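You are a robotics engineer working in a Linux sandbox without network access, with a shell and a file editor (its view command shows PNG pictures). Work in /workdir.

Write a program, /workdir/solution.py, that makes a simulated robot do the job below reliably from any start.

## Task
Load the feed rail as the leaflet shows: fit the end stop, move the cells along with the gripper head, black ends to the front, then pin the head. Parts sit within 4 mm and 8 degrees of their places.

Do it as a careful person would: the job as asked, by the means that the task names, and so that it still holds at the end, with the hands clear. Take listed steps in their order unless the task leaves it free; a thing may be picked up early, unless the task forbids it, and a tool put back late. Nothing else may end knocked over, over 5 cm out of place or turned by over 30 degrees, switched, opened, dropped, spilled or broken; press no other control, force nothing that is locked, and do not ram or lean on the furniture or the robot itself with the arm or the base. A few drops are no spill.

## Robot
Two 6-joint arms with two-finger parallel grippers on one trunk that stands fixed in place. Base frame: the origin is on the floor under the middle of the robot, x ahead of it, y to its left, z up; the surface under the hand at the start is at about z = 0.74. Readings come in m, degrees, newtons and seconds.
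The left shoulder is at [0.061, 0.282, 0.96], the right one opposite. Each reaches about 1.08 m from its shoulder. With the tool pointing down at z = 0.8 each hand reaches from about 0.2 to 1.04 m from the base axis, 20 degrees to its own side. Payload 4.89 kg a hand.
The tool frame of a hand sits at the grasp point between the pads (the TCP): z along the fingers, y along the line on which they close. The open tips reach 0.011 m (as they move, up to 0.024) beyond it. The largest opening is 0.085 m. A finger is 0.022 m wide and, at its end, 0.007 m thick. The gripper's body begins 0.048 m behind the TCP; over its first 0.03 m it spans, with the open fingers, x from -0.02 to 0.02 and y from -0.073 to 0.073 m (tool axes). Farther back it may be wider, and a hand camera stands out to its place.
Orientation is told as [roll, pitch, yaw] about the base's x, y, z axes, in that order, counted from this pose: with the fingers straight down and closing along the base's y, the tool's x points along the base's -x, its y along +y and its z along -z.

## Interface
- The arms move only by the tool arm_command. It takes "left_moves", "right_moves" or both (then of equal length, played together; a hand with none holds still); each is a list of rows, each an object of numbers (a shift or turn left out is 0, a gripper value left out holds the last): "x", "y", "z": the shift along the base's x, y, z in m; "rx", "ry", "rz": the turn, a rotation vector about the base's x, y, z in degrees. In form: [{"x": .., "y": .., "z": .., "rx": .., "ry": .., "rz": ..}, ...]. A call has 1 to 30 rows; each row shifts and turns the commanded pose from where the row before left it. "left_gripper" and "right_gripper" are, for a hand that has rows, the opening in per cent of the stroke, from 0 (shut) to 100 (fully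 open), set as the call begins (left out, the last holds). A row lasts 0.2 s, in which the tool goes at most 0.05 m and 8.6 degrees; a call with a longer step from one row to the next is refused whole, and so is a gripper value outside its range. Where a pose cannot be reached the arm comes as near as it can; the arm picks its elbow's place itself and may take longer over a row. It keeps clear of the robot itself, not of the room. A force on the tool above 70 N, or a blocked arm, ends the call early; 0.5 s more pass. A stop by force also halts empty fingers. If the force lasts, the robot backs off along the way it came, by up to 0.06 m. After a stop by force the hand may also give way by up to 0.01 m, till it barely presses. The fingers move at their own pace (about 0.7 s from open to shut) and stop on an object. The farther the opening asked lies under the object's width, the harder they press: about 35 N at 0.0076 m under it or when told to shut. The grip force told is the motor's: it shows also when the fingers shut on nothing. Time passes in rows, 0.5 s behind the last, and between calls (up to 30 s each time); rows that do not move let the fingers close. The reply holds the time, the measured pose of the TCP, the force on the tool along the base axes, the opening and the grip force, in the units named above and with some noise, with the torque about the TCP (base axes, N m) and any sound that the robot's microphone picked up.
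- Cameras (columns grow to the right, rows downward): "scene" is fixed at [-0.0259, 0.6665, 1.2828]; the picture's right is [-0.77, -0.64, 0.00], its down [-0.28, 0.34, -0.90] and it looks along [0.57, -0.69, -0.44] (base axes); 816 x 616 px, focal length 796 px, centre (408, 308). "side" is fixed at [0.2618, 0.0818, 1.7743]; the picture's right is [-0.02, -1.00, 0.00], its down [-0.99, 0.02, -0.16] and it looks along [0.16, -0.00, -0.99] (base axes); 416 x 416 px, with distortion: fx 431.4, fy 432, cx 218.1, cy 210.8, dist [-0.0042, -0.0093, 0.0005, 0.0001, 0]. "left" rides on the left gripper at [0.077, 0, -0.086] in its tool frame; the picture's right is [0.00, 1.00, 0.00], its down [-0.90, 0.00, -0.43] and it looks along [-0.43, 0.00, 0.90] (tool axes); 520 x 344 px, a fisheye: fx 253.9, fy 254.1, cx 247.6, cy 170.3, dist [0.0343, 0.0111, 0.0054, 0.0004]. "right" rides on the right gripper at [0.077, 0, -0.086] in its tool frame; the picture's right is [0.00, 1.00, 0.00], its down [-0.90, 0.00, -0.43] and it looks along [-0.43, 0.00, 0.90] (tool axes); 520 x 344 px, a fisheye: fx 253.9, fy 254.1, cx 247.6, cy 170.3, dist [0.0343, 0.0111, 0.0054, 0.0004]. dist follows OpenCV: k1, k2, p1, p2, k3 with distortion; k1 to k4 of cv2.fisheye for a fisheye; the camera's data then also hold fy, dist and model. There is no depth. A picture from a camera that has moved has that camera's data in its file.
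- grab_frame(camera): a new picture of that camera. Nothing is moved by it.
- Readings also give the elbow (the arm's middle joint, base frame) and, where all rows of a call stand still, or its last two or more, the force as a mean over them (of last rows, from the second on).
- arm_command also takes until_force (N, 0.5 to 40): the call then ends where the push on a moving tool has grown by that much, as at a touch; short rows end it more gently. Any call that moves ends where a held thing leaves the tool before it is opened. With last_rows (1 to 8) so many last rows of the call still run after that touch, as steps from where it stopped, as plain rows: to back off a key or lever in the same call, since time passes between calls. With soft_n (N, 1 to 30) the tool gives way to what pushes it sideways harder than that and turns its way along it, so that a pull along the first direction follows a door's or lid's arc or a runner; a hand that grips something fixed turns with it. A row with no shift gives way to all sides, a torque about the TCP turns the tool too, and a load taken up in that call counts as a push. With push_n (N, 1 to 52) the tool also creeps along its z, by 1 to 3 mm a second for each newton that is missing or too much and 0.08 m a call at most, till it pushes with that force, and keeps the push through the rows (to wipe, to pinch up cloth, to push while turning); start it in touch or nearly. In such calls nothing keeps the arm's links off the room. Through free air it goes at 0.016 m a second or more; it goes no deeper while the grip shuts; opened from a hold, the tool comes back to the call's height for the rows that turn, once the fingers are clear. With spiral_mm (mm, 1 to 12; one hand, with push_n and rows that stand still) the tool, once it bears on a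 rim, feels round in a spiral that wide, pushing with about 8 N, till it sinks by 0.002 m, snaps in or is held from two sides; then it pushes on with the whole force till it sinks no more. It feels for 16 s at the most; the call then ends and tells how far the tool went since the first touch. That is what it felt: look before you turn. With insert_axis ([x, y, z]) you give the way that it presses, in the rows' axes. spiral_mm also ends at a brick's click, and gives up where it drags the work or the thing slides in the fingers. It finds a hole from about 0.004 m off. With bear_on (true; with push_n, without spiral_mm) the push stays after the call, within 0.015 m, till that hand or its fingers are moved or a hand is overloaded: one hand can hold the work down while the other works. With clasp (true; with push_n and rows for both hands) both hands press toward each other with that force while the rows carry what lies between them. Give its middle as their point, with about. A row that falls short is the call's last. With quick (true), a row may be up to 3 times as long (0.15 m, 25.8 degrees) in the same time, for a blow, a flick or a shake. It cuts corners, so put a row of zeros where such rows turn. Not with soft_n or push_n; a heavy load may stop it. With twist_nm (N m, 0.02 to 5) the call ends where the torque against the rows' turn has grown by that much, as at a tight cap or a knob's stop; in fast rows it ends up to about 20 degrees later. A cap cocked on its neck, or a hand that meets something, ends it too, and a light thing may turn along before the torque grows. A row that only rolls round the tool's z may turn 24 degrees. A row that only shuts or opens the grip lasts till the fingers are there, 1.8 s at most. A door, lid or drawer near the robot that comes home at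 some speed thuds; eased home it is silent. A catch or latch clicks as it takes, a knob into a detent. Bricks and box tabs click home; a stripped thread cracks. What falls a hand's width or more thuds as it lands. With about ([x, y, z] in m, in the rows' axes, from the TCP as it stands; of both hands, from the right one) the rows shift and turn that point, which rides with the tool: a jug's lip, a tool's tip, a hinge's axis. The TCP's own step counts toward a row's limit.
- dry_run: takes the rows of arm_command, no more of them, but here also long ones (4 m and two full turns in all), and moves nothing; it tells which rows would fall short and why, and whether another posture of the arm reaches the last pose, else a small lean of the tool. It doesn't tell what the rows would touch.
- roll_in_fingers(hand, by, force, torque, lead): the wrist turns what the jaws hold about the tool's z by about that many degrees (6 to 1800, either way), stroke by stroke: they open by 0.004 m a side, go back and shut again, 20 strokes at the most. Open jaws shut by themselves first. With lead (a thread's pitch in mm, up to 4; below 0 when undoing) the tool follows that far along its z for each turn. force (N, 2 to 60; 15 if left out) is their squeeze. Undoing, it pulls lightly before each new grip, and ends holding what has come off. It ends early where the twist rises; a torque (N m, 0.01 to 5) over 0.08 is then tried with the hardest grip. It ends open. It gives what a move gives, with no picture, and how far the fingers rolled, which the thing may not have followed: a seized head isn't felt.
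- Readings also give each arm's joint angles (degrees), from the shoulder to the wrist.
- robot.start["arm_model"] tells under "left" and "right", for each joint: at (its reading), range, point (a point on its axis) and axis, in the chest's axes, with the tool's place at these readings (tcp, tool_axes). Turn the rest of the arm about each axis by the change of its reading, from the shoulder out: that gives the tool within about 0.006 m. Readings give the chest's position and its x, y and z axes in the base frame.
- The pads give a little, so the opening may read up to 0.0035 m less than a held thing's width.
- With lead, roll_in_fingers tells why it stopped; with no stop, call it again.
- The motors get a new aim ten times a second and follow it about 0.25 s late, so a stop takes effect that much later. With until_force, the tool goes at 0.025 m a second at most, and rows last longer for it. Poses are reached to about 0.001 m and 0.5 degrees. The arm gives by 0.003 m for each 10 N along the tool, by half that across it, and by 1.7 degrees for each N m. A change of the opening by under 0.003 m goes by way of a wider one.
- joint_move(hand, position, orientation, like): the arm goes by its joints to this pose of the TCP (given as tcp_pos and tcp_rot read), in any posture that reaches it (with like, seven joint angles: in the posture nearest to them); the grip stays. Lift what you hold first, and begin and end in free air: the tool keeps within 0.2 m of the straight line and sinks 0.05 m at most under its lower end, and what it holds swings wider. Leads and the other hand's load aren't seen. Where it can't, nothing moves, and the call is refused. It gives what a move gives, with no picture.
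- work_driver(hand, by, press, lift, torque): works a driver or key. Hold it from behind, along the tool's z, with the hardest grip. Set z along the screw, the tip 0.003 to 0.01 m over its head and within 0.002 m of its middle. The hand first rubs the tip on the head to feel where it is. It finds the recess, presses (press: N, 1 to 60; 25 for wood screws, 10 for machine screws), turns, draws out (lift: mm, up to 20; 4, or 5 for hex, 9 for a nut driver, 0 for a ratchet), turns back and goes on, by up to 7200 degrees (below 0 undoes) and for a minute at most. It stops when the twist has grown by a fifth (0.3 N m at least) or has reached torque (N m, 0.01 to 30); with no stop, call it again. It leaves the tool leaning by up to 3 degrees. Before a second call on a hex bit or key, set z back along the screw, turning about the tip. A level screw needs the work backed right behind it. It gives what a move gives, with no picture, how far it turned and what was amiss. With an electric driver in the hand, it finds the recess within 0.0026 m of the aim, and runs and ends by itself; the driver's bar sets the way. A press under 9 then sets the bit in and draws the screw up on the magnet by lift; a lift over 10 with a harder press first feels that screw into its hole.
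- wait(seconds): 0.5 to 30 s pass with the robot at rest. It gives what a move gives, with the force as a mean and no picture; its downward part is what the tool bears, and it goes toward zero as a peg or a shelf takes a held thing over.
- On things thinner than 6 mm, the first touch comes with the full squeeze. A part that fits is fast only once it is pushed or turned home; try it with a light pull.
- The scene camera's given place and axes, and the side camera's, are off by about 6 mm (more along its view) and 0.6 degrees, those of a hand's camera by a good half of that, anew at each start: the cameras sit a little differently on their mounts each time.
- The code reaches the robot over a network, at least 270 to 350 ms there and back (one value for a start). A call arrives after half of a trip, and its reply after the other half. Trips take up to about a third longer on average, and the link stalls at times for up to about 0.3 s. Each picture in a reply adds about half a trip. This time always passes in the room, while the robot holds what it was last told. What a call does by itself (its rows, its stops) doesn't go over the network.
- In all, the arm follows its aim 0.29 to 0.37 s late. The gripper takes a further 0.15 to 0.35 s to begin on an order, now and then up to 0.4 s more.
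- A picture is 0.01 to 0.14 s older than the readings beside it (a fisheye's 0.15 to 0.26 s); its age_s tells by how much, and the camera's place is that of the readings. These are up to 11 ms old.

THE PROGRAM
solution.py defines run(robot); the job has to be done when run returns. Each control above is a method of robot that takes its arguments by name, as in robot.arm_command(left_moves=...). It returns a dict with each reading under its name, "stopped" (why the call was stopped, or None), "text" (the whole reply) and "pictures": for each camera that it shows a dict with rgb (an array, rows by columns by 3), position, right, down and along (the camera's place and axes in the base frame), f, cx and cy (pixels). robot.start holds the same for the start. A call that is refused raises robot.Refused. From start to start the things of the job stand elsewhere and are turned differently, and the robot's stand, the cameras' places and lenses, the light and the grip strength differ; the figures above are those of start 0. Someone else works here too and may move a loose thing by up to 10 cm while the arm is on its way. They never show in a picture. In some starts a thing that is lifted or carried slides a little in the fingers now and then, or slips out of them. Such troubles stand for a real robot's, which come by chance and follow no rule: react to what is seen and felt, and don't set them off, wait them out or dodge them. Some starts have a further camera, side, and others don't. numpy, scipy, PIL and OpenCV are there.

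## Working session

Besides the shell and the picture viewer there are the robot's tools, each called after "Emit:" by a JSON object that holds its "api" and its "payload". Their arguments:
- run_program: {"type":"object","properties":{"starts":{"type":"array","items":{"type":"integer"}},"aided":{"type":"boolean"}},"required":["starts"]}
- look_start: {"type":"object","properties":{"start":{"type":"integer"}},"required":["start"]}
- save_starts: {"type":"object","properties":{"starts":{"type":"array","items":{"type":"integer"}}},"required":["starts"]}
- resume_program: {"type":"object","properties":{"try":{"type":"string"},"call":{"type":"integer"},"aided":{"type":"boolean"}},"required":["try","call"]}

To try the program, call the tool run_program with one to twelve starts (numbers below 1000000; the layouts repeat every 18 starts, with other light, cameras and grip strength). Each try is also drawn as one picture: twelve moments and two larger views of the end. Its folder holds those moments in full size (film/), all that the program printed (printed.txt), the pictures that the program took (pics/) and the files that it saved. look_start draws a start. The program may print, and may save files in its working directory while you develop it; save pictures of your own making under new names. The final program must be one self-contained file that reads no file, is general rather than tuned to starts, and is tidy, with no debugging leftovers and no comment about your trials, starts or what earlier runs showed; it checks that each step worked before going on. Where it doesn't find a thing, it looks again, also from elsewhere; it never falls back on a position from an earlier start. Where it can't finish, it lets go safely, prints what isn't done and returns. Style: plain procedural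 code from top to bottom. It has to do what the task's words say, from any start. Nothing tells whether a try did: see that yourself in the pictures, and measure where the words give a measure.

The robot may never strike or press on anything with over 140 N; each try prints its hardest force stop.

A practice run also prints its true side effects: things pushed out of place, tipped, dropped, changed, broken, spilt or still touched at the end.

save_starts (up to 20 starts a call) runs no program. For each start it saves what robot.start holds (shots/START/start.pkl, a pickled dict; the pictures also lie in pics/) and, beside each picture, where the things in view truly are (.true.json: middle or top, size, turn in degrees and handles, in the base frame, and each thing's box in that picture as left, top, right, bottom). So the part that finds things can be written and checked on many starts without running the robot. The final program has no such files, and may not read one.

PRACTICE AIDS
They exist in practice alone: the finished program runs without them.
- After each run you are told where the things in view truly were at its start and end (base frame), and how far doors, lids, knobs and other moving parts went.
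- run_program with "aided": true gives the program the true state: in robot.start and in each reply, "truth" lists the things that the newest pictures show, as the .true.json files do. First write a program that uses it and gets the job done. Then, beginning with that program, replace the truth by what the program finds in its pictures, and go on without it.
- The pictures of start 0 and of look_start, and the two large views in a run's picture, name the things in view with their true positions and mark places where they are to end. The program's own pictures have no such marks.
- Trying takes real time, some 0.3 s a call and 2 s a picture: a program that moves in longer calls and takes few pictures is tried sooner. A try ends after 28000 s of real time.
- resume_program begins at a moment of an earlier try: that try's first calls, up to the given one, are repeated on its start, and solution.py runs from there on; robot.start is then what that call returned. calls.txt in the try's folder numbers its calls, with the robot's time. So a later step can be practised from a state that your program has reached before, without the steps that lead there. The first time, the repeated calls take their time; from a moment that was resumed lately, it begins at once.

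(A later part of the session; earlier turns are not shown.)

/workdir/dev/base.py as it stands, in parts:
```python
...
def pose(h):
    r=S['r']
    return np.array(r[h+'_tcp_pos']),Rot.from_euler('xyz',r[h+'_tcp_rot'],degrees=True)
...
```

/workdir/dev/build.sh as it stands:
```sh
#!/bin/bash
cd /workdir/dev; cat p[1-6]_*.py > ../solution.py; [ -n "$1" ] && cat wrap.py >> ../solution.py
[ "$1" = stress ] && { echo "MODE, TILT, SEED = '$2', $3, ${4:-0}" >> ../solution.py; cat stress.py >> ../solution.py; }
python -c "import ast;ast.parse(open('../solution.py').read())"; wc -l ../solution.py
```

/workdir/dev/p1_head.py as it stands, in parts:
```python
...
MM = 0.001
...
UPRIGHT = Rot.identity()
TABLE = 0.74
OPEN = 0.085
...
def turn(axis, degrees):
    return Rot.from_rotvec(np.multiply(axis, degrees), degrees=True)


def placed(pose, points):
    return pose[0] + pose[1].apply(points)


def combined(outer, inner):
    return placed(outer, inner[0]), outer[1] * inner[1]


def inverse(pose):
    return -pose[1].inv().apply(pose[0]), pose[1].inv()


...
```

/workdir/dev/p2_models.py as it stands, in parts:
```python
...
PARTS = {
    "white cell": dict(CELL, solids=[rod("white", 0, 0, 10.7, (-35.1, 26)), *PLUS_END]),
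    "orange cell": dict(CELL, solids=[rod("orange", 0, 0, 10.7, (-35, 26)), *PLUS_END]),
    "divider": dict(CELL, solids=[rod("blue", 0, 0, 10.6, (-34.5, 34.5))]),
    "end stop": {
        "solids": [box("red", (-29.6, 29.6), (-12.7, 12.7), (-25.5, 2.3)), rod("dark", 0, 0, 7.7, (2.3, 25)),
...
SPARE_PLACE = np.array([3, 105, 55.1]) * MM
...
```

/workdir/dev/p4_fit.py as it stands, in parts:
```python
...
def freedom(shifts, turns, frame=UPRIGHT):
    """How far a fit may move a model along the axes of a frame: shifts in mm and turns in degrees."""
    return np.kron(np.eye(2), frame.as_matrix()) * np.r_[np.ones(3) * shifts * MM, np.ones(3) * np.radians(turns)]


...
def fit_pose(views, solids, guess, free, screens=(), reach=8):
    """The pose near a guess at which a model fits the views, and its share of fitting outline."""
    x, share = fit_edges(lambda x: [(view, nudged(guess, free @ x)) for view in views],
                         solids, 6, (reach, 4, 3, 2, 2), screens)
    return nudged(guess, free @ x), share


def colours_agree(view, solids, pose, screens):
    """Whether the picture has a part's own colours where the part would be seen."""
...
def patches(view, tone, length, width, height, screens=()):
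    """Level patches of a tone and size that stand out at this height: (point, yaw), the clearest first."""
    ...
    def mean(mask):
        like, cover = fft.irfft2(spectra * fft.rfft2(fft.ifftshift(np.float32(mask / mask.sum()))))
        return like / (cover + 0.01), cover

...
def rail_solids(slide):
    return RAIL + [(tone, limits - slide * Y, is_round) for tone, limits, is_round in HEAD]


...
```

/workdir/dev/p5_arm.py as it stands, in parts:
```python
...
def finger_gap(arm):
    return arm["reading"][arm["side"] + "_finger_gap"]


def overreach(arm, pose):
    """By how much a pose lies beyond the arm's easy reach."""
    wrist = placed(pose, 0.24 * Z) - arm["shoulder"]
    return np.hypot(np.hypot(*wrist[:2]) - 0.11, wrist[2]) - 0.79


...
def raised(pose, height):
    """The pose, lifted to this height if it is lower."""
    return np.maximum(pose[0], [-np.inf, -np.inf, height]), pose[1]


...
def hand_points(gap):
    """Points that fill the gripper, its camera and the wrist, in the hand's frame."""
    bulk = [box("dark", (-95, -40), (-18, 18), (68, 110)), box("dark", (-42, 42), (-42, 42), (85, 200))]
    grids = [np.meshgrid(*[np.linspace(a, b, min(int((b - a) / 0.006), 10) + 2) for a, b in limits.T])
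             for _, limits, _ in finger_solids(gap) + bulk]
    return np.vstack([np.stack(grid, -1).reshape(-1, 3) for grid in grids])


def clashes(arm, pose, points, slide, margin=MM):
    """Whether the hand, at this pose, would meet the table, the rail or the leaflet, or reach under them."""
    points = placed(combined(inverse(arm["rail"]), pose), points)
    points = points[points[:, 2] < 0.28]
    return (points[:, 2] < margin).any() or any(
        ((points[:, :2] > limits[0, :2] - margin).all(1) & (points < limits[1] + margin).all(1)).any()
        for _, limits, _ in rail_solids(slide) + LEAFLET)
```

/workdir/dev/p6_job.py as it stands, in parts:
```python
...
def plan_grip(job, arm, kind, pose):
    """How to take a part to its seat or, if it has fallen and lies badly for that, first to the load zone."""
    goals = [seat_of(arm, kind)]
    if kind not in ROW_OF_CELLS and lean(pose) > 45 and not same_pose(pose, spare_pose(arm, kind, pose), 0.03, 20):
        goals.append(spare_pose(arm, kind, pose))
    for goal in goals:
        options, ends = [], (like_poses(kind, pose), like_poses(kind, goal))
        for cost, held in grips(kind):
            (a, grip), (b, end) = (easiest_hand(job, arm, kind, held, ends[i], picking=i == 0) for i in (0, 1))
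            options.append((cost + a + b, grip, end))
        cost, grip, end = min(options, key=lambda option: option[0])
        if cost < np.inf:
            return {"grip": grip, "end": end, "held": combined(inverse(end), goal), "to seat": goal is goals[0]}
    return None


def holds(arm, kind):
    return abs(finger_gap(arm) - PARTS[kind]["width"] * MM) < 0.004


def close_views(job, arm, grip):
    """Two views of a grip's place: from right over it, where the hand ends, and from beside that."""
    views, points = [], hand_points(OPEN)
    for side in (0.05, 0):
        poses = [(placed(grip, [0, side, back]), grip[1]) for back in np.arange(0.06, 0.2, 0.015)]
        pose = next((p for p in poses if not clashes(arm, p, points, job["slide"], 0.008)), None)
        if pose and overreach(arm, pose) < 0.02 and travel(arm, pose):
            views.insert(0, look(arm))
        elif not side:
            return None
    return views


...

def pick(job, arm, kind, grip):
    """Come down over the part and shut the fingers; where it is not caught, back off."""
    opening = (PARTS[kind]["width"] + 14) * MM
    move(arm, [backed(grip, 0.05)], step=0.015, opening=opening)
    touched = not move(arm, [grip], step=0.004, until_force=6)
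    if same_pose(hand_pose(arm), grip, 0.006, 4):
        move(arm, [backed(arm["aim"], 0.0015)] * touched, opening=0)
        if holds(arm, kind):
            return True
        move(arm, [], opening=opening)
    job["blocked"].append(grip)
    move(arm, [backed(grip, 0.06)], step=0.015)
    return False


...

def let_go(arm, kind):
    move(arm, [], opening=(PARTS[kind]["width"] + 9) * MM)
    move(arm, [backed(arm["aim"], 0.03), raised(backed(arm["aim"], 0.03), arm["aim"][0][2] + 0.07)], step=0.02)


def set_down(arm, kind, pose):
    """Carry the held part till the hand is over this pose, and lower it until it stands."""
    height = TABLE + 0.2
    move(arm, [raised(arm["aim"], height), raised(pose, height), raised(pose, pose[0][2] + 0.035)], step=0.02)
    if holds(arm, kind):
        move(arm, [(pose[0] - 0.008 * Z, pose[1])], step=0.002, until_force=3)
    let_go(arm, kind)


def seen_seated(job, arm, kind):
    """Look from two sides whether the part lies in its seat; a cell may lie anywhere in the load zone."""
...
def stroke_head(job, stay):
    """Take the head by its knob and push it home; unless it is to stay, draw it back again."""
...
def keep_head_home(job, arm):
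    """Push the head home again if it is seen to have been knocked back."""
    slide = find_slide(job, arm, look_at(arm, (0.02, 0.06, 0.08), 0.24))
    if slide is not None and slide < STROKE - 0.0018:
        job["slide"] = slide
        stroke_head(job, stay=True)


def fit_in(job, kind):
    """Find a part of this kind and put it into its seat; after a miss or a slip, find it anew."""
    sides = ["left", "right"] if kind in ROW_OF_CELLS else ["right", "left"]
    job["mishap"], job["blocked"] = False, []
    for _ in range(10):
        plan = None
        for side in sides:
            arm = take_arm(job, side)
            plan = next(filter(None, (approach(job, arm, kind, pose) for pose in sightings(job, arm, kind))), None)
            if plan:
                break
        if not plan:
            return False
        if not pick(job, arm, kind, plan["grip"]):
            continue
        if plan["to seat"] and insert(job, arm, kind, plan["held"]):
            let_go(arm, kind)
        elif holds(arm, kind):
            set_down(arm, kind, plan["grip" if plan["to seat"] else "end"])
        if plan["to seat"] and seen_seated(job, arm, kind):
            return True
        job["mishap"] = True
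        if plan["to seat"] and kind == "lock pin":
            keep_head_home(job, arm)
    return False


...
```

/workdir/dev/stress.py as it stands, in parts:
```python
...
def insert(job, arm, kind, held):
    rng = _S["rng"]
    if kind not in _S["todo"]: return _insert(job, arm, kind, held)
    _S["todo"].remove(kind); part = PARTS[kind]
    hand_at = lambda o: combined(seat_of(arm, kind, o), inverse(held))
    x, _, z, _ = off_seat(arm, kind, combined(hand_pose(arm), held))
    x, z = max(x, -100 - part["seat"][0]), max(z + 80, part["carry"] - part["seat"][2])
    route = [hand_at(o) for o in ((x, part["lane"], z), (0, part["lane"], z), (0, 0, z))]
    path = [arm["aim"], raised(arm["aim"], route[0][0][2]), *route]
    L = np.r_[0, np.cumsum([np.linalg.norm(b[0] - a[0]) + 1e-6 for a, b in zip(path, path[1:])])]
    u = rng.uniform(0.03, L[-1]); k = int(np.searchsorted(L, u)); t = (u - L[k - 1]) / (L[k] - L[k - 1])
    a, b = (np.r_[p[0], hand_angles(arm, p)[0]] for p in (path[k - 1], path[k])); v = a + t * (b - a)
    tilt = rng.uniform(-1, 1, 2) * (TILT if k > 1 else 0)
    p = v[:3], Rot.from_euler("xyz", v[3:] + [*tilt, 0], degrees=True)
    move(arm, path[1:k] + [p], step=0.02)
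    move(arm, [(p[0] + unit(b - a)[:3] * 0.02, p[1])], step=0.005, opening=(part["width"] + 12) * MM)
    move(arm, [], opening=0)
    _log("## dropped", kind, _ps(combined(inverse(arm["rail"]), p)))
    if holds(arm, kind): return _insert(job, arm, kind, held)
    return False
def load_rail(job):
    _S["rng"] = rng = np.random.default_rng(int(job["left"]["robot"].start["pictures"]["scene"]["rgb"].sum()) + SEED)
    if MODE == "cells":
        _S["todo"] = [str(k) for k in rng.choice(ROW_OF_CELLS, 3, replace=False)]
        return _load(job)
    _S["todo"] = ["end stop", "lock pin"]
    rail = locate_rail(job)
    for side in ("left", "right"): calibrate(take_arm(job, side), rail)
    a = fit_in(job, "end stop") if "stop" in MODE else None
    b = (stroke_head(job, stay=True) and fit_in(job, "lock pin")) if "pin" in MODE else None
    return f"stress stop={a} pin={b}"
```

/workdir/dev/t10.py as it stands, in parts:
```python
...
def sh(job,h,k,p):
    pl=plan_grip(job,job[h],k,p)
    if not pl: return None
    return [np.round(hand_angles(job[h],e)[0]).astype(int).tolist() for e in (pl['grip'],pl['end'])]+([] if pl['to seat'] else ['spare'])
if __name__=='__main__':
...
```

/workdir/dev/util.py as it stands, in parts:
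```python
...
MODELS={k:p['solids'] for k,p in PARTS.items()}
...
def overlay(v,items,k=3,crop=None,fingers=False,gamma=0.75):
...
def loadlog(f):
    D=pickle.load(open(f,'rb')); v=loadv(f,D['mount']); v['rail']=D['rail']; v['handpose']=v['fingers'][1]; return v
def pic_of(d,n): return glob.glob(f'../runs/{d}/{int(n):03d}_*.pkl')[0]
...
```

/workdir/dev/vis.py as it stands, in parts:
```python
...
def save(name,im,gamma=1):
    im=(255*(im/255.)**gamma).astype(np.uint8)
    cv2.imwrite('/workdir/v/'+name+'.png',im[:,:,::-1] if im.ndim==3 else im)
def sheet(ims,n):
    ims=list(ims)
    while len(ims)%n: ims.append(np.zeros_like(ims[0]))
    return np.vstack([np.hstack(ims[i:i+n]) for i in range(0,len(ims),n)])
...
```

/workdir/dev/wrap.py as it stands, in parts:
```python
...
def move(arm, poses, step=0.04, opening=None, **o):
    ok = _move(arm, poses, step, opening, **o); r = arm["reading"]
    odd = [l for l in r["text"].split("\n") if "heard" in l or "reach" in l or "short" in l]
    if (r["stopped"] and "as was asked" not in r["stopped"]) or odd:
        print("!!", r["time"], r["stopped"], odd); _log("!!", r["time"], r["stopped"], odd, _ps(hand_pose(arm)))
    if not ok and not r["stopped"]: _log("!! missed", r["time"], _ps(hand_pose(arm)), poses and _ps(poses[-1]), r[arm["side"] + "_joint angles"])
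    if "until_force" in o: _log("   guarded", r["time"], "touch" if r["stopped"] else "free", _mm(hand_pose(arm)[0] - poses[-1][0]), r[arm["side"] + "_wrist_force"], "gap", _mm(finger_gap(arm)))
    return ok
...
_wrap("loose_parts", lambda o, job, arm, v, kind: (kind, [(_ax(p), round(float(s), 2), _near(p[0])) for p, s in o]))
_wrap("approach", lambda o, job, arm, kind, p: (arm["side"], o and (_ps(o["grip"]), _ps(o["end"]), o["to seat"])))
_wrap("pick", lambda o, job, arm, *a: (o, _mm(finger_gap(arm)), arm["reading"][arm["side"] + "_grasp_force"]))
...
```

```bash
cd /workdir/runs; grep -n "25[0-9]\.[0-9]" 014_start16/calls.txt | cut -c1-330; cd ../dev; python - <<'E'
def sub(f,a,b):
    s=open(f).read(); assert s.count(a)==1,(f,a,s.count(a)); open(f,'w').write(s.replace(a,b))
f='p6_job.py'
sub(f,'''            return {"grip": grip, "end": end, "held": combined(inverse(end), goal), "to seat": goal is goals[0]}
    return None


def holds(arm, kind):
    return abs(finger_gap(arm) - PARTS[kind]["width"] * MM) < 0.004
''','''            return {"grip": grip, "opening": (PARTS[kind]["width"] + 14) * MM, "end": end,
                    "held": combined(inverse(end), goal) if goal is goals[0] else None}
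    return plan_pinch(job, arm, kind, pose)


def plan_pinch(job, arm, kind, pose):
    """For a part too near the rail for a proper grip: a wide pinch along the rail, to take it to the load zone."""
    x, y, z = placed(combined(inverse(arm["rail"]), pose), PARTS[kind]["solids"][0][1].mean(0))
    place = np.array([min(x, -0.068), y, 0.026])
    grip, end = (combined(arm["rail"], (p, UPRIGHT)) for p in (place, SPARE_PLACE + place * Z))
    if -0.12 < x < -0.05 and z < 0.04 and max(overreach(arm, raised(p, TABLE + 0.2)) for p in (grip, end)) < 0.01:
        if not clashes(arm, grip, hand_points(OPEN), job["slide"]):
            return {"grip": grip, "opening": OPEN, "end": end, "held": None}
    return None


def holds(arm, kind=None):
    """Whether the shut fingers are as far apart as a part of this kind is wide, or as any part may be."""
    if kind:
        return abs(finger_gap(arm) - PARTS[kind]["width"] * MM) < 0.004
    return 0.004 < finger_gap(arm) < OPEN - 0.004
''')
sub(f,'''    views, points = [], hand_points(OPEN)
    for side in (0.05, 0):
        poses = [(placed(grip, [0, side, back]), grip[1]) for back in np.arange(0.06, 0.2, 0.015)]
''','''    roll, pitch, yaw = grip[1].as_euler("xyz", degrees=True)
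    rotation = Rot.from_euler("xyz", [*np.clip([roll, pitch], -15, 15), yaw], degrees=True)
    views, points = [], hand_points(OPEN)
    for side in (0.05, 0):
        poses = [(grip[0] + rotation.apply([0, side, back]), rotation) for back in np.arange(0.06, 0.2, 0.015)]
''')
sub(f,'''def pick(job, arm, kind, grip):
    """Come down over the part and shut the fingers; where it is not caught, back off."""
    opening = (PARTS[kind]["width"] + 14) * MM
''','''def pick(job, arm, kind, plan):
    """Come down over the part and shut the fingers; where it is not caught, back off."""
    grip, opening = plan["grip"], plan["opening"]
''')
sub(f,'''        if holds(arm, kind):
            return True
        move(arm, [], opening=opening)''','''        if holds(arm, plan["held"] and kind):
            return True
        move(arm, [], opening=opening)''')
sub(f,'''def let_go(arm, kind):
    move(arm, [], opening=(PARTS[kind]["width"] + 9) * MM)''','''def let_go(arm):
    move(arm, [], opening=finger_gap(arm) + 0.009)''')
sub(f,'def set_down(arm, kind, pose):','def set_down(arm, pose):')
sub(f,'''    if holds(arm, kind):
        move(arm, [(pose[0] - 0.008 * Z, pose[1])], step=0.002, until_force=3)
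    let_go(arm, kind)''','''    if holds(arm):
        move(arm, [(pose[0] - 0.015 * Z, pose[1])], step=0.002, until_force=3)
    let_go(arm)''')
sub(f,'''        if not pick(job, arm, kind, plan["grip"]):
            continue
        if plan["to seat"] and insert(job, arm, kind, plan["held"]):
            let_go(arm, kind)
        elif holds(arm, kind):
            set_down(arm, kind, plan["grip" if plan["to seat"] else "end"])
        if plan["to seat"] and seen_seated(job, arm, kind):
            return True
        job["mishap"] = True
        if plan["to seat"] and kind == "lock pin":
            keep_head_home(job, arm)
''','''        if not pick(job, arm, kind, plan):
            continue
        job["mishap"] = True
        if not plan["held"]:
            set_down(arm, plan["end"])
            continue
        if insert(job, arm, kind, plan["held"]):
            let_go(arm)
        elif holds(arm):
            set_down(arm, plan["grip"])
        if seen_seated(job, arm, kind):
            return True
        if kind == "lock pin":
            keep_head_home(job, arm)
''')
sub('wrap.py','o["to seat"]','bool(o["held"]), o["opening"]')
sub('t10.py',"pl['to seat']","pl['held']")
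sub('stress.py','''    b = (stroke_head(job, stay=True)''','''    b = (a is not False and stroke_head(job, stay=True)''')
E
./build.sh stress stop+pin 30
```

```text
109:109 251.1 s arm_command
110:110 251.4 s grab_frame
111:111 256.6 s arm_command
112:112 259.1 s arm_command
113:113 259.4 s grab_frame
1026 ../solution.py
```

Emit:
{"api": "run_program", "payload": {"starts": [0,1,3,5,7,12,16,4], "aided": true}}

```text
start 0: the program ran to its end; ended at 213 s after 81 calls; force stops 0; side effects: none; picture: runs/015_start0/film.png
truly, at the start (base frame, m): trial cell middle [0.35, 0.179, 0.756], turned -80.0 degrees; trial cell middle [0.371, 0.054, 0.756], turned -80.0 degrees; trial cell middle [0.385, -0.028, 0.756], turned -80.0 degrees; round lot divider middle [0.357, 0.137, 0.756], turned -80.0 degrees; trial cell middle [0.343, 0.22, 0.756], turned -80.0 degrees; trial cell middle [0.364, 0.096, 0.756], turned -80.0 degrees; trial cell middle [0.378, 0.013, 0.756], turned -80.0 degrees; end stop middle [0.377, -0.122, 0.766], turned -74.0 degrees; lock pin middle [0.351, -0.213, 0.773], turned -57.0 degrees; sliding gripper head middle [0.555, 0.182, 0.828], slid to 0.0 (shut 0.0, open 0.149); pin block middle [0.351, -0.213, 0.759], turned -57.0 degrees; leaflet middle [0.789, 0.026, 0.873], turned -78.0 degrees; grooved cell tray middle [0.364, 0.096, 0.744], turned -80.0 degrees
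truly, at the end (base frame, m): trial cell middle [0.35, 0.179, 0.756], turned -80.0 degrees; trial cell middle [0.371, 0.054, 0.756], turned -80.0 degrees; trial cell middle [0.385, -0.028, 0.756], turned -80.0 degrees; round lot divider middle [0.357, 0.137, 0.756], turned -80.0 degrees; trial cell middle [0.343, 0.22, 0.756], turned -80.0 degrees; trial cell middle [0.364, 0.096, 0.756], turned -80.0 degrees; trial cell middle [0.378, 0.013, 0.756], turned -80.0 degrees; end stop middle [0.422, -0.214, 0.763], turned -127.0 degrees; lock pin middle [0.351, -0.213, 0.773], turned -57.0 degrees; sliding gripper head middle [0.555, 0.182, 0.828], slid to 0.0 (shut 0.0, open 0.149); pin block middle [0.351, -0.213, 0.759], turned -57.0 degrees
truly, parts that move: sliding gripper head slides from 0 (shut) to 149 (open) mm: 0 at the start, 0 to 0 on the way, 0 at the end
!! 83.5 None ['heard: thud']
Not finished: stress stop=False pin=False.

start 1: the program ran to its end; ended at 277 s after 110 calls; force stops 0; side effects: none; picture: runs/015_start1/film.png
truly, at the start (base frame, m): trial cell middle [0.425, 0.141, 0.756], turned -97.0 degrees; trial cell middle [0.41, 0.015, 0.756], turned -97.0 degrees; trial cell middle [0.401, -0.068, 0.756], turned -97.0 degrees; round lot divider middle [0.42, 0.099, 0.756], turned -97.0 degrees; trial cell middle [0.43, 0.182, 0.756], turned -97.0 degrees; trial cell middle [0.415, 0.057, 0.756], turned -97.0 degrees; trial cell middle [0.406, -0.026, 0.756], turned -97.0 degrees; end stop middle [0.443, -0.149, 0.766], turned -93.0 degrees; lock pin middle [0.441, -0.207, 0.773], turned -109.0 degrees; pin block middle [0.441, -0.207, 0.759], turned -109.0 degrees; sliding gripper head middle [0.605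, 0.182, 0.828], slid to 0.0 (shut 0.0, open 0.149); grooved cell tray middle [0.415, 0.057, 0.744], turned -97.0 degrees; leaflet middle [0.861, 0.025, 0.873], turned -94.0 degrees
truly, at the end (base frame, m): trial cell middle [0.425, 0.141, 0.756], turned -97.0 degrees; trial cell middle [0.41, 0.015, 0.756], turned -97.0 degrees; trial cell middle [0.401, -0.068, 0.756], turned -97.0 degrees; round lot divider middle [0.42, 0.099, 0.756], turned -97.0 degrees; trial cell middle [0.43, 0.182, 0.756], turned -97.0 degrees; trial cell middle [0.415, 0.057, 0.756], turned -97.0 degrees; trial cell middle [0.406, -0.026, 0.756], turned -97.0 degrees; end stop middle [0.605, 0.118, 0.818], turned 180.0 degrees; lock pin middle [0.441, -0.207, 0.773], turned -109.0 degrees; sliding gripper head middle [0.605, 0.182, 0.828], slid to 0.0 (shut 0.0, open 0.149); pin block middle [0.441, -0.207, 0.759], turned -109.0 degrees
truly, parts that move: sliding gripper head slides from 0 (shut) to 149 (open) mm: 0 at the start, 0 to 0 on the way, 0 at the end
!! 80.1 None ['heard: thud']
Not finished: stress stop=False pin=False.

start 3: the program ran to its end; ended at 318 s after 127 calls; force stops 0; side effects: none; picture: runs/015_start3/film.png
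truly, at the start (base frame, m): trial cell middle [0.341, 0.167, 0.756], turned -104.0 degrees; trial cell middle [0.311, 0.045, 0.756], turned -104.0 degrees; trial cell middle [0.291, -0.037, 0.756], turned -104.0 degrees; round lot divider middle [0.331, 0.126, 0.756], turned -104.0 degrees; trial cell middle [0.351, 0.208, 0.756], turned -104.0 degrees; trial cell middle [0.321, 0.086, 0.756], turned -104.0 degrees; trial cell middle [0.301, 0.004, 0.756], turned -104.0 degrees; end stop middle [0.37, -0.134, 0.766], turned -81.0 degrees; lock pin middle [0.367, -0.23, 0.773], turned -116.0 degrees; sliding gripper head middle [0.505, 0.182, 0.828], slid to 0.0 (shut 0.0, open 0.149); leaflet middle [0.705, 0.122, 0.873], turned -81.0 degrees; pin block middle [0.367, -0.23, 0.759], turned -116.0 degrees; grooved cell tray middle [0.321, 0.086, 0.744], turned -104.0 degrees
truly, at the end (base frame, m): trial cell middle [0.341, 0.167, 0.756], turned -104.0 degrees; trial cell middle [0.311, 0.045, 0.756], turned -104.0 degrees; trial cell middle [0.291, -0.037, 0.756], turned -104.0 degrees; round lot divider middle [0.331, 0.126, 0.756], turned -104.0 degrees; trial cell middle [0.351, 0.208, 0.756], turned -104.0 degrees; trial cell middle [0.321, 0.086, 0.756], turned -104.0 degrees; trial cell middle [0.301, 0.004, 0.756], turned -104.0 degrees; end stop middle [0.483, 0.106, 0.809], turned 0.0 degrees; lock pin middle [0.367, -0.23, 0.773], turned -116.0 degrees; sliding gripper head middle [0.505, 0.182, 0.828], slid to 0.0 (shut 0.0, open 0.149); pin block middle [0.367, -0.23, 0.759], turned -116.0 degrees
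truly, parts that move: sliding gripper head slides from 0 (shut) to 149 (open) mm: 0 at the start, 0 to 0 on the way, 0 at the end
!! 78.9 None ['heard: thud']
Not finished: stress stop=False pin=False.

start 5: the program ran to its end; ended at 334 s after 127 calls; force stops 0; side effects: none; picture: runs/015_start5/film.png
truly, at the start (base frame, m): trial cell middle [0.373, 0.145, 0.756], turned -85.0 degrees; trial cell middle [0.384, 0.019, 0.756], turned -85.0 degrees; trial cell middle [0.391, -0.065, 0.756], turned -85.0 degrees; round lot divider middle [0.376, 0.103, 0.756], turned -85.0 degrees; trial cell middle [0.369, 0.186, 0.756], turned -85.0 degrees; trial cell middle [0.38, 0.061, 0.756], turned -85.0 degrees; trial cell middle [0.387, -0.023, 0.756], turned -85.0 degrees; end stop middle [0.401, -0.134, 0.766], turned -96.0 degrees; lock pin middle [0.321, -0.205, 0.766], turned 164.0 degrees; sliding gripper head middle [0.555, 0.132, 0.828], slid to 0.0 (shut 0.0, open 0.149); pin block middle [0.399, -0.258, 0.759], turned -90.0 degrees; grooved cell tray middle [0.38, 0.061, 0.744], turned -85.0 degrees; leaflet middle [0.749, -0.14, 0.873], turned -92.0 degrees
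truly, at the end (base frame, m): trial cell middle [0.373, 0.145, 0.756], turned -85.0 degrees; trial cell middle [0.384, 0.019, 0.756], turned -85.0 degrees; trial cell middle [0.391, -0.065, 0.756], turned -85.0 degrees; round lot divider middle [0.376, 0.103, 0.756], turned -85.0 degrees; trial cell middle [0.369, 0.186, 0.756], turned -85.0 degrees; trial cell middle [0.38, 0.061, 0.756], turned -85.0 degrees; trial cell middle [0.387, -0.023, 0.756], turned -85.0 degrees; end stop middle [0.533, 0.055, 0.809], turned 1.0 degrees; lock pin middle [0.321, -0.205, 0.766], turned 164.0 degrees; pin block middle [0.399, -0.258, 0.759], turned -90.0 degrees; sliding gripper head middle [0.555, 0.132, 0.828], slid to 0.0 (shut 0.0, open 0.149)
truly, parts that move: sliding gripper head slides from 0 (shut) to 149 (open) mm: 0 at the start, 0 to 0 on the way, 0 at the end
!! 79.8 None ['heard: thud']
Not finished: stress stop=False pin=False.

start 7: the program ran to its end; ended at 317 s after 119 calls; force stops 0; side effects: none; picture: runs/015_start7/film.png
truly, at the start (base frame, m): trial cell middle [0.452, 0.2, 0.756], turned -96.0 degrees; trial cell middle [0.438, 0.075, 0.756], turned -96.0 degrees; trial cell middle [0.429, -0.009, 0.756], turned -96.0 degrees; round lot divider middle [0.447, 0.158, 0.756], turned -96.0 degrees; trial cell middle [0.457, 0.242, 0.756], turned -96.0 degrees; trial cell middle [0.443, 0.117, 0.756], turned -96.0 degrees; trial cell middle [0.433, 0.033, 0.756], turned -96.0 degrees; end stop middle [0.434, -0.1, 0.766], turned -50.0 degrees; lock pin middle [0.494, -0.133, 0.766], turned 29.0 degrees; sliding gripper head middle [0.605, 0.182, 0.828], slid to 0.0 (shut 0.0, open 0.149); pin block middle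 [0.449, -0.208, 0.759], turned -90.0 degrees; leaflet middle [0.825, 0.1, 0.873], turned -84.0 degrees; grooved cell tray middle [0.443, 0.117, 0.744], turned -96.0 degrees
truly, at the end (base frame, m): trial cell middle [0.452, 0.2, 0.756], turned -96.0 degrees; trial cell middle [0.438, 0.075, 0.756], turned -96.0 degrees; trial cell middle [0.429, -0.009, 0.756], turned -96.0 degrees; round lot divider middle [0.447, 0.158, 0.756], turned -96.0 degrees; trial cell middle [0.457, 0.242, 0.756], turned -96.0 degrees; trial cell middle [0.443, 0.117, 0.756], turned -96.0 degrees; trial cell middle [0.433, 0.033, 0.756], turned -96.0 degrees; end stop middle [0.584, 0.106, 0.809], turned 0.0 degrees; lock pin middle [0.494, -0.133, 0.766], turned 29.0 degrees; sliding gripper head middle [0.605, 0.182, 0.828], slid to 0.0 (shut 0.0, open 0.149); pin block middle [0.449, -0.208, 0.759], turned -90.0 degrees
truly, parts that move: sliding gripper head slides from 0 (shut) to 149 (open) mm: 0 at the start, 0 to 0 on the way, 0 at the end
!! 84.8 None ['heard: thud']
Not finished: stress stop=False pin=False.

start 12: the program ran to its end; ended at 321 s after 121 calls; force stops 0; side effects: none; picture: runs/015_start12/film.png
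truly, at the start (base frame, m): trial cell middle [0.337, 0.064, 0.756], turned -75.0 degrees; trial cell middle [0.37, -0.058, 0.756], turned -75.0 degrees; trial cell middle [0.392, -0.139, 0.756], turned -75.0 degrees; round lot divider middle [0.348, 0.023, 0.756], turned -75.0 degrees; trial cell middle [0.326, 0.104, 0.756], turned -75.0 degrees; trial cell middle [0.359, -0.018, 0.756], turned -75.0 degrees; trial cell middle [0.381, -0.099, 0.756], turned -75.0 degrees; end stop middle [0.396, -0.232, 0.766], turned -179.0 degrees; lock pin middle [0.306, -0.229, 0.773], turned -125.0 degrees; sliding gripper head middle [0.555, 0.082, 0.828], slid to 0.0 (shut 0.0, open 0.149); leaflet middle [0.777, -0.048, 0.873], turned -87.0 degrees
truly, at the end (base frame, m): trial cell middle [0.337, 0.064, 0.756], turned -75.0 degrees; trial cell middle [0.37, -0.058, 0.756], turned -75.0 degrees; trial cell middle [0.392, -0.139, 0.756], turned -75.0 degrees; round lot divider middle [0.348, 0.023, 0.756], turned -75.0 degrees; trial cell middle [0.326, 0.104, 0.756], turned -75.0 degrees; trial cell middle [0.359, -0.018, 0.756], turned -75.0 degrees; trial cell middle [0.381, -0.099, 0.756], turned -75.0 degrees; end stop middle [0.537, 0.002, 0.809], turned -180.0 degrees; lock pin middle [0.306, -0.229, 0.773], turned -125.0 degrees; pin block middle [0.306, -0.229, 0.759], turned -125.0 degrees
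truly, parts that move: sliding gripper head slides from 0 (shut) to 149 (open) mm: 0 at the start, 0 to 0 on the way, 0 at the end
Not finished: stress stop=False pin=False.

start 16: the program ran to its end; ended at 470 s after 190 calls; force stops 0; side effects: none; picture: runs/015_start16/film.png
truly, at the start (base frame, m): trial cell middle [0.64, 0.159, 0.756], turned -105.0 degrees; trial cell middle [0.607, 0.037, 0.756], turned -105.0 degrees; trial cell middle [0.585, -0.044, 0.756], turned -105.0 degrees; round lot divider middle [0.629, 0.118, 0.756], turned -105.0 degrees; trial cell middle [0.651, 0.199, 0.756], turned -105.0 degrees; trial cell middle [0.618, 0.078, 0.756], turned -105.0 degrees; trial cell middle [0.596, -0.003, 0.756], turned -105.0 degrees; end stop middle [0.628, -0.168, 0.766], turned -80.0 degrees; lock pin middle [0.749, -0.285, 0.773], turned -60.0 degrees; sliding gripper head middle [0.805, 0.182, 0.828], slid to 0.0 (shut 0.0, open 0.149); pin block middle [0.749, -0.285, 0.759], turned -60.0 degrees; grooved cell tray middle [0.618, 0.078, 0.744], turned -105.0 degrees
truly, at the end (base frame, m): 
truly, parts that move: sliding gripper head slides from 0 (shut) to 149 (open) mm: 0 at the start, 0 to 149.2 on the way, 149.2 at the end
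 (row 2: the arm would meet the other arm; short by 0.02 m and 6.0 degrees)']
!! 436.9 None ['left hand out of reach, approached as far as the arm can: row 2 (row 2: the arm would meet the other arm; short by 0.022 m and 6.0 degrees)']
!! 438.3 None ['left hand out of reach, approached as far as the arm can: row 2 (row 2: the arm would meet the other arm; short by 0.022 m and 6.0 degrees)']
!! 442.8 None ['left hand out of reach, approached as far as the arm can: row 4 (row 4: the arm would meet the other arm; short by 0.025 m and 1.0 degrees)']
!! 444.1 None ['left hand out of reach, approached as far as the arm can: row 2 (row 2: the arm would meet the other arm; short by 0.036 m and 2.0 degrees)']
!! 450.2 None ['left hand out of reach, approached as far as the arm can: row 2 (row 2: the arm would meet the other arm; short by 0.004 m and 1.0 degrees)']
!! 451.5 None ['left hand out of reach, approached as far as the arm can: row 2 (row 2: the arm would meet the other arm; short by 0.028 m and 5.0 degrees)']
!! 452.8 None ['left hand out of reach, approached as far as the arm can: row 2 (row 2: the arm would meet the other arm; short by 0.025 m and 5.0 degrees)']
!! 454.1 None ['left hand out of reach, approached as far as the arm can: row 2 (row 2: the arm would meet the other arm; short by 0.026 m and 5.0 degrees)']
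!! 455.5 None ['left hand out of reach, approached as far as the arm can: row 2 (row 2: the arm would meet the other arm; short by 0.038 m and 1.0 degrees)']
!! 456.9 None ['left hand out of reach, approached as far as the arm can: row 2 (row 2: the arm would meet the other arm; short by 0.038 m and 1.0 degrees)']
!! 461.1 None ['left hand out of reach, approached as far as the arm can: row 2 (row 2: the arm would meet the other arm; short by 0.021 m and 5.0 degrees)']
!! 462.4 None ['left hand out of reach, approached as far as the arm can: row 2 (row 2: the arm would meet the other arm; short by 0.022 m and 5.0 degrees)']
!! 463.8 None ['left hand out of reach, approached as far as the arm can: row 2 (row 2: the arm would meet the other arm; short by 0.021 m and 5.0 degrees)']
!! 465.1 None ['left hand out of reach, approached as far as the arm can: row 2 (row 2: the arm would meet the other arm; short by 0.021 m and 5.0 degrees)']
!! 469.6 None ['right hand out of reach, approached as far as the arm can: row 1 (row 1: joint 3 at its end (1 is at the shoulder); short by 0.023 m and 0.0 degrees)']
Not finished: stress stop=True pin=False.

start 4: the program ran to its end; ended at 153 s after 69 calls; force stops 0; side effects: none; picture: runs/015_start4/film.png
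truly, at the start (base frame, m): trial cell middle [0.406, 0.168, 0.756], turned -89.0 degrees; trial cell middle [0.407, 0.042, 0.756], turned -89.0 degrees; trial cell middle [0.408, -0.042, 0.756], turned -89.0 degrees; round lot divider middle [0.406, 0.126, 0.756], turned -89.0 degrees; trial cell middle [0.405, 0.21, 0.756], turned -89.0 degrees; trial cell middle [0.407, 0.084, 0.756], turned -89.0 degrees; trial cell middle [0.408, 0.0, 0.756], turned -89.0 degrees; end stop middle [0.557, -0.241, 0.766], turned -80.0 degrees; lock pin middle [0.443, -0.218, 0.773], turned -118.0 degrees; pin block middle [0.443, -0.218, 0.759], turned -118.0 degrees; sliding gripper head middle [0.605, 0.182, 0.828], slid to 0.0 (shut 0.0, open 0.149); leaflet middle [0.837, -0.084, 0.873], turned -82.0 degrees
truly, at the end (base frame, m): trial cell middle [0.406, 0.168, 0.756], turned -89.0 degrees; trial cell middle [0.407, 0.042, 0.756], turned -89.0 degrees; trial cell middle [0.408, -0.042, 0.756], turned -89.0 degrees; round lot divider middle [0.406, 0.126, 0.756], turned -89.0 degrees; trial cell middle [0.405, 0.21, 0.756], turned -89.0 degrees; trial cell middle [0.407, 0.084, 0.756], turned -89.0 degrees; trial cell middle [0.408, 0.0, 0.756], turned -89.0 degrees; end stop middle [0.783, -0.428, 0.753], turned -162.0 degrees; lock pin middle [0.443, -0.218, 0.773], turned -118.0 degrees; pin block middle [0.443, -0.218, 0.759], turned -118.0 degrees; sliding gripper head middle [0.605, 0.182, 0.828], slid to 0.0 (shut 0.0, open 0.149)
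truly, parts that move: sliding gripper head slides from 0 (shut) to 149 (open) mm: 0 at the start, 0 to 0 on the way, 0 at the end
Not finished: stress stop=False pin=False.
```

```bash
cd /workdir/runs; for s in 3 ; do echo "=== $s"; sed -n '/## dropped/,$p' 015_start$s/log.txt | cut -c1-190 | grep -v "\[\])$" | head -24; done;  echo == 16; grep -n -m1 -B6 -A6 "!! .*reach" 015_start16/log.txt | cut -c1-250; echo == 0;  sed -n '/## dropped/,$p' 015_start0/log.txt | cut -c1-190 | grep -v "\[\])$" | head -12; echo == 1;  sed -n '/## dropped/,$p' 015_start1/log.txt | cut -c1-190 | grep -v "\[\])$" | head -16; echo == 4;  sed -n '/## dropped/,$p' 015_start4/log.txt | cut -c1-190 | head -8
```

```text
=== 3
## dropped end stop ([-85.3, -152.3, 169.0], [-7, 5, 0])
[18] seen_seated (False, ['end stop'])
[19] loose_parts ('end stop', [(([380.2, -174.6, 752.2], [-0.77, -0.64, 0.01]), 0.86, 'true [0.378, -0.175, 0.753] 40.0 90 err [2.2, 0.4, -0.8]')])
[21] loose_parts ('end stop', [(([380.0, -174.0, 752.0], [-0.76, -0.65, -0.02]), 0.87, 'true [0.378, -0.175, 0.753] 40.0 90 err [2.0, 1.0, -1.0]')])
[21] approach ('right', (([368.5, -183.6, 768.3], [0, 0, 40]), ([471.2, 105.8, 823.8], [0, 0, 0]), False, 0.03))
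   guarded 115.7 free [-0.4, -0.1, 0.7] [-0.3, -0.6, -0.2] gap 29.9
[21] pick (True, 16.0, 29.7)
   guarded 130.4 touch [-1.0, 0.5, 16.5] [-0.5, 0.0, 0.2] gap 15.8
[22] loose_parts ('end stop', [(([508.6, 107.0, 808.9], [1.0, -0.0, -0.0]), 0.67, 'true [0.483, 0.106, 0.809] 0.0 90 err [25.6, 1.0, -0.1]')])
[24] loose_parts ('end stop', [(([508.3, 107.1, 809.3], [1.0, -0.0, 0.0]), 0.66, 'true [0.483, 0.106, 0.809] 0.0 90 err [25.3, 1.1, 0.3]')])
[26] loose_parts ('end stop', [(([485.1, 107.4, 809.0], [-1.0, -0.0, 0.0]), 0.95, 'true [0.483, 0.106, 0.809] 0.0 90 err [2.1, 1.4, 0.0]')])
[28] approach ('right', None)
[29] loose_parts ('end stop', [(([484.2, 104.3, 811.7], [-1.0, 0.02, -0.03]), 0.7, 'true [0.483, 0.106, 0.809] 0.0 90 err [1.2, -1.7, 2.7]'), (([509.6, 112.6, 804.2], [1.0, 0.0, -0.02]), 0.6
[31] approach ('right', None)
[33] loose_parts ('end stop', [(([508.4, 107.2, 809.4], [1.0, 0.0, 0.01]), 0.68, 'true [0.483, 0.106, 0.809] 0.0 90 err [25.4, 1.2, 0.4]')])
[35] loose_parts ('end stop', [(([485.3, 107.2, 808.7], [-1.0, -0.0, -0.0]), 0.93, 'true [0.483, 0.106, 0.809] 0.0 90 err [2.3, 1.2, -0.3]')])
[37] approach ('right', None)
[42] loose_parts ('end stop', [(([484.2, 106.3, 810.3], [-1.0, 0.01, 0.03]), 0.74, 'true [0.483, 0.106, 0.809] 0.0 90 err [1.2, 0.3, 1.3]')])
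[44] approach ('left', None)
[45] loose_parts ('end stop', [(([483.1, 104.5, 812.3], [-1.0, 0.0, -0.01]), 0.65, 'true [0.483, 0.106, 0.809] 0.0 90 err [0.1, -1.5, 3.3]'), (([484.6, 108.8, 807.7], [-1.0, -0.01, 0.01]), 0
[47] approach ('left', None)
[49] approach ('left', None)
[53] loose_parts ('end stop', [(([512.4, 116.5, 802.9], [1.0, 0.01, 0.02]), 0.58, 'true [0.483, 0.106, 0.809] 0.0 90 err [29.4, 10.5, -6.1]')])
[55] loose_parts ('end stop', [(([506.3, 106.5, 810.5], [1.0, 0.0, 0.01]), 0.69, 'true [0.483, 0.106, 0.809] 0.0 90 err [23.3, 0.5, 1.5]')])
== 16
61-[50] loose_parts ('lock pin', [])
62-[51] loose_parts ('lock pin', [])
63-[52] loose_parts ('lock pin', [])
64-[53] loose_parts ('lock pin', [(([777.7, 122.2, 804.6], [-0.44, -0.89, -0.07]), 0.88, '')])
65-[54] loose_parts ('lock pin', [(([772.6, 88.3, 797.5], [0.11, 0.99, -0.06]), 0.62, '')])
66-[54] approach ('right', None)
67:!! 394.5 None ['right hand out of reach, approached as far as the arm can: row 2 (row 2: joint 3 at its end (1 is at the shoulder); short by 0.029 m and 0.0 degrees)'] ([778.1, 121.5, 933.9], [0, 0, 0])
68-!! missed 394.5 ([778.1, 121.5, 933.9], [0, 0, 0]) ([450.0, -449.6, 1100.0], [0, 0, 0]) [28.4, 72.7, 0.0, 4.3, 77.3, 90.0, 28.5]
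69-!! 397.6 None ['left hand out of reach, approached as far as the arm can: row 11 (row 11: the arm would meet the other arm; short by 0.014 m and 0.0 degrees)'] ([693.6, 176.0, 1034.3], [0, 7, 0])
70-!! missed 397.6 ([693.6, 176.0, 1034.3], [0, 7, 0]) ([777.2, 79.7, 1008.6], [0, 10, 0]) [9.2, 29.0, 0.0, 67.5, 89.2, 88.7, 8.6]
71-!! 399.0 None ['left hand out of reach, approached as far as the arm can: row 2 (row 2: the arm would meet the other arm; short by 0.032 m and 1.0 degrees)'] ([693.5, 176.1, 1034.5], [0, 7, -1])
72-!! missed 399.0 ([693.5, 176.1, 1034.5], [0, 7, -1]) ([777.2, 79.7, 1008.6], [0, 10, 0]) [9.1, 29.0, 0.0, 67.6, 89.3, 88.6, 8.6]
73-[55] loose_parts ('lock pin', [(([785.2, 96.5, 801.8], [-0.89, 0.45, -0.06]), 0.81, '')])
== 0
## dropped end stop ([-151.3, -124.1, 169.1], [-10, 12, 15])
[18] seen_seated (False, ['end stop'])
[19] loose_parts ('end stop', [(([405.6, -219.5, 762.0], [-0.88, -0.47, -0.09]), 0.69, 'true [0.422, -0.214, 0.763] -127.0 134 err [-16.4, -5.5, -1.0]')])
[21] approach ('right', None)
[27] loose_parts ('end stop', [(([404.8, -221.9, 762.8], [-0.88, -0.47, -0.1]), 0.61, 'true [0.422, -0.214, 0.763] -127.0 134 err [-17.2, -7.9, -0.2]')])
[29] approach ('left', None)
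[34] loose_parts ('end stop', [(([412.9, -223.1, 749.0], [-0.6, -0.8, 0.01]), 0.67, 'true [0.422, -0.214, 0.763] -127.0 134 err [-9.1, -9.1, -14.0]')])
[36] approach ('left', None)
[36] fit_in (False, ['end stop'])
== 1
## dropped end stop ([-138.8, -148.6, 163.5], [0, 0, -3])
[18] seen_seated (False, ['end stop'])
[19] loose_parts ('end stop', [(([481.9, -102.8, 752.0], [0.44, 0.9, 0.02]), 0.69, 'true [0.481, -0.102, 0.753] 159.0 90 err [0.9, -0.8, -1.0]')])
[21] loose_parts ('end stop', [(([481.9, -102.1, 753.4], [0.44, 0.9, 0.01]), 0.94, 'true [0.481, -0.102, 0.753] 159.0 90 err [0.9, -0.1, 0.4]')])
[21] approach ('right', (([476.9, -112.5, 766.0], [0, 0, 0]), ([585.8, 105.0, 821.0], [0, 0, 0]), False, 0.085))
   guarded 115.5 free [-0.5, 0.6, 0.1] [-0.2, 0.8, 0.4] gap 85.5
[21] pick (True, 28.1, 32.6)
   guarded 128.7 touch [0.3, -0.2, 31.3] [0.7, -0.1, 0.6] gap 28.1
[22] loose_parts ('end stop', [(([606.0, 118.7, 815.0], [0.09, 0.99, 0.08]), 0.84, 'true [0.605, 0.118, 0.818] 180.0 88 err [1.0, 0.7, -3.0]')])
[24] approach ('right', None)
[27] loose_parts ('end stop', [(([698.8, 68.5, 764.8], [0.02, 0.04, 1.0]), 0.58, 'true [0.605, 0.118, 0.818] 180.0 88 err [93.8, -49.5, -53.2]')])
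[29] loose_parts ('end stop', [(([606.1, 117.8, 817.5], [0.07, 1.0, 0.03]), 0.78, 'true [0.605, 0.118, 0.818] 180.0 88 err [1.1, -0.2, -0.5]')])
[31] approach ('right', None)
[34] loose_parts ('end stop', [(([604.3, 118.7, 815.0], [0.09, 0.99, 0.06]), 0.77, 'true [0.605, 0.118, 0.818] 180.0 88 err [-0.7, 0.7, -3.0]')])
[36] loose_parts ('end stop', [(([601.5, 93.8, 816.6], [-0.13, -0.99, -0.01]), 0.7, 'true [0.605, 0.118, 0.818] 180.0 88 err [-3.5, -24.2, -1.4]')])
[38] loose_parts ('end stop', [(([604.0, 116.8, 816.9], [0.13, 0.99, -0.02]), 0.85, 'true [0.605, 0.118, 0.818] 180.0 88 err [-1.0, -1.2, -1.1]')])
== 4
## dropped end stop ([-24.6, -165.1, 169.0], [9, -16, 1])
[18] seen_seated (False, ['end stop'])
[19] loose_parts ('end stop', [])
[20] loose_parts ('end stop', [])
[21] loose_parts ('end stop', [])
[22] loose_parts ('end stop', [])
[23] loose_parts ('end stop', [])
[24] loose_parts ('end stop', [])
```

```bash
cd /workdir/dev; export OMP_NUM_THREADS=1; cat > s1.py <<'E'
from util import *
ims=[]
for n in (22,23,24,27,28,29):
    v=loadlog(pic_of('015_start3',n))
    p=(np.array([485.1,107.4,809.0])*MM,turn(Z,-90)*turn(X,90))
    q,s=fit_pose([v],MODELS['end stop'],p,freedom((6,6,3),(3,3,10)),[(rail_solids(0),v['rail'])])
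    print(n,s,colours_agree(v,MODELS['end stop'],q,[]),[(np.round(a*1000),b) for a,b in patches(v,'red',.059,.0254,TABLE+.07,[(rail_solids(0),v['rail'])])[:2]])
    ims.append(overlay(v,[(MODELS['end stop'],q,[])],k=3,crop=420))
save('a',sheet(ims,3))
E
python s1.py
```

```text
22 0.6428571428571429 True [(array([501., 108., 810.]), np.float64(92.25181598062954)), (array([621., 174., 810.]), np.float64(110.70217917675546))]
23 0.39086294416243655 True [(array([501., 101., 810.]), np.float64(83.0266343825666)), (array([614., -12., 810.]), np.float64(156.82808716707024))]
24 0.532520325203252 True [(array([506., 109., 810.]), np.float64(92.25181598062954)), (array([633., 167., 810.]), np.float64(36.90072639225182))]
27 0.41414141414141414 True [(array([500., 125., 810.]), np.float64(175.27845036319613)), (array([500.,  82., 810.]), np.float64(156.82808716707024))]
28 0.5114155251141552 True [(array([500.,  89., 810.]), np.float64(175.27845036319613)), (array([500., 126., 810.]), np.float64(9.225181598062955))]
29 0.5833333333333334 True [(array([499.,  95., 810.]), np.float64(73.80145278450364)), (array([502., 124., 810.]), np.float64(101.4769975786925))]
```

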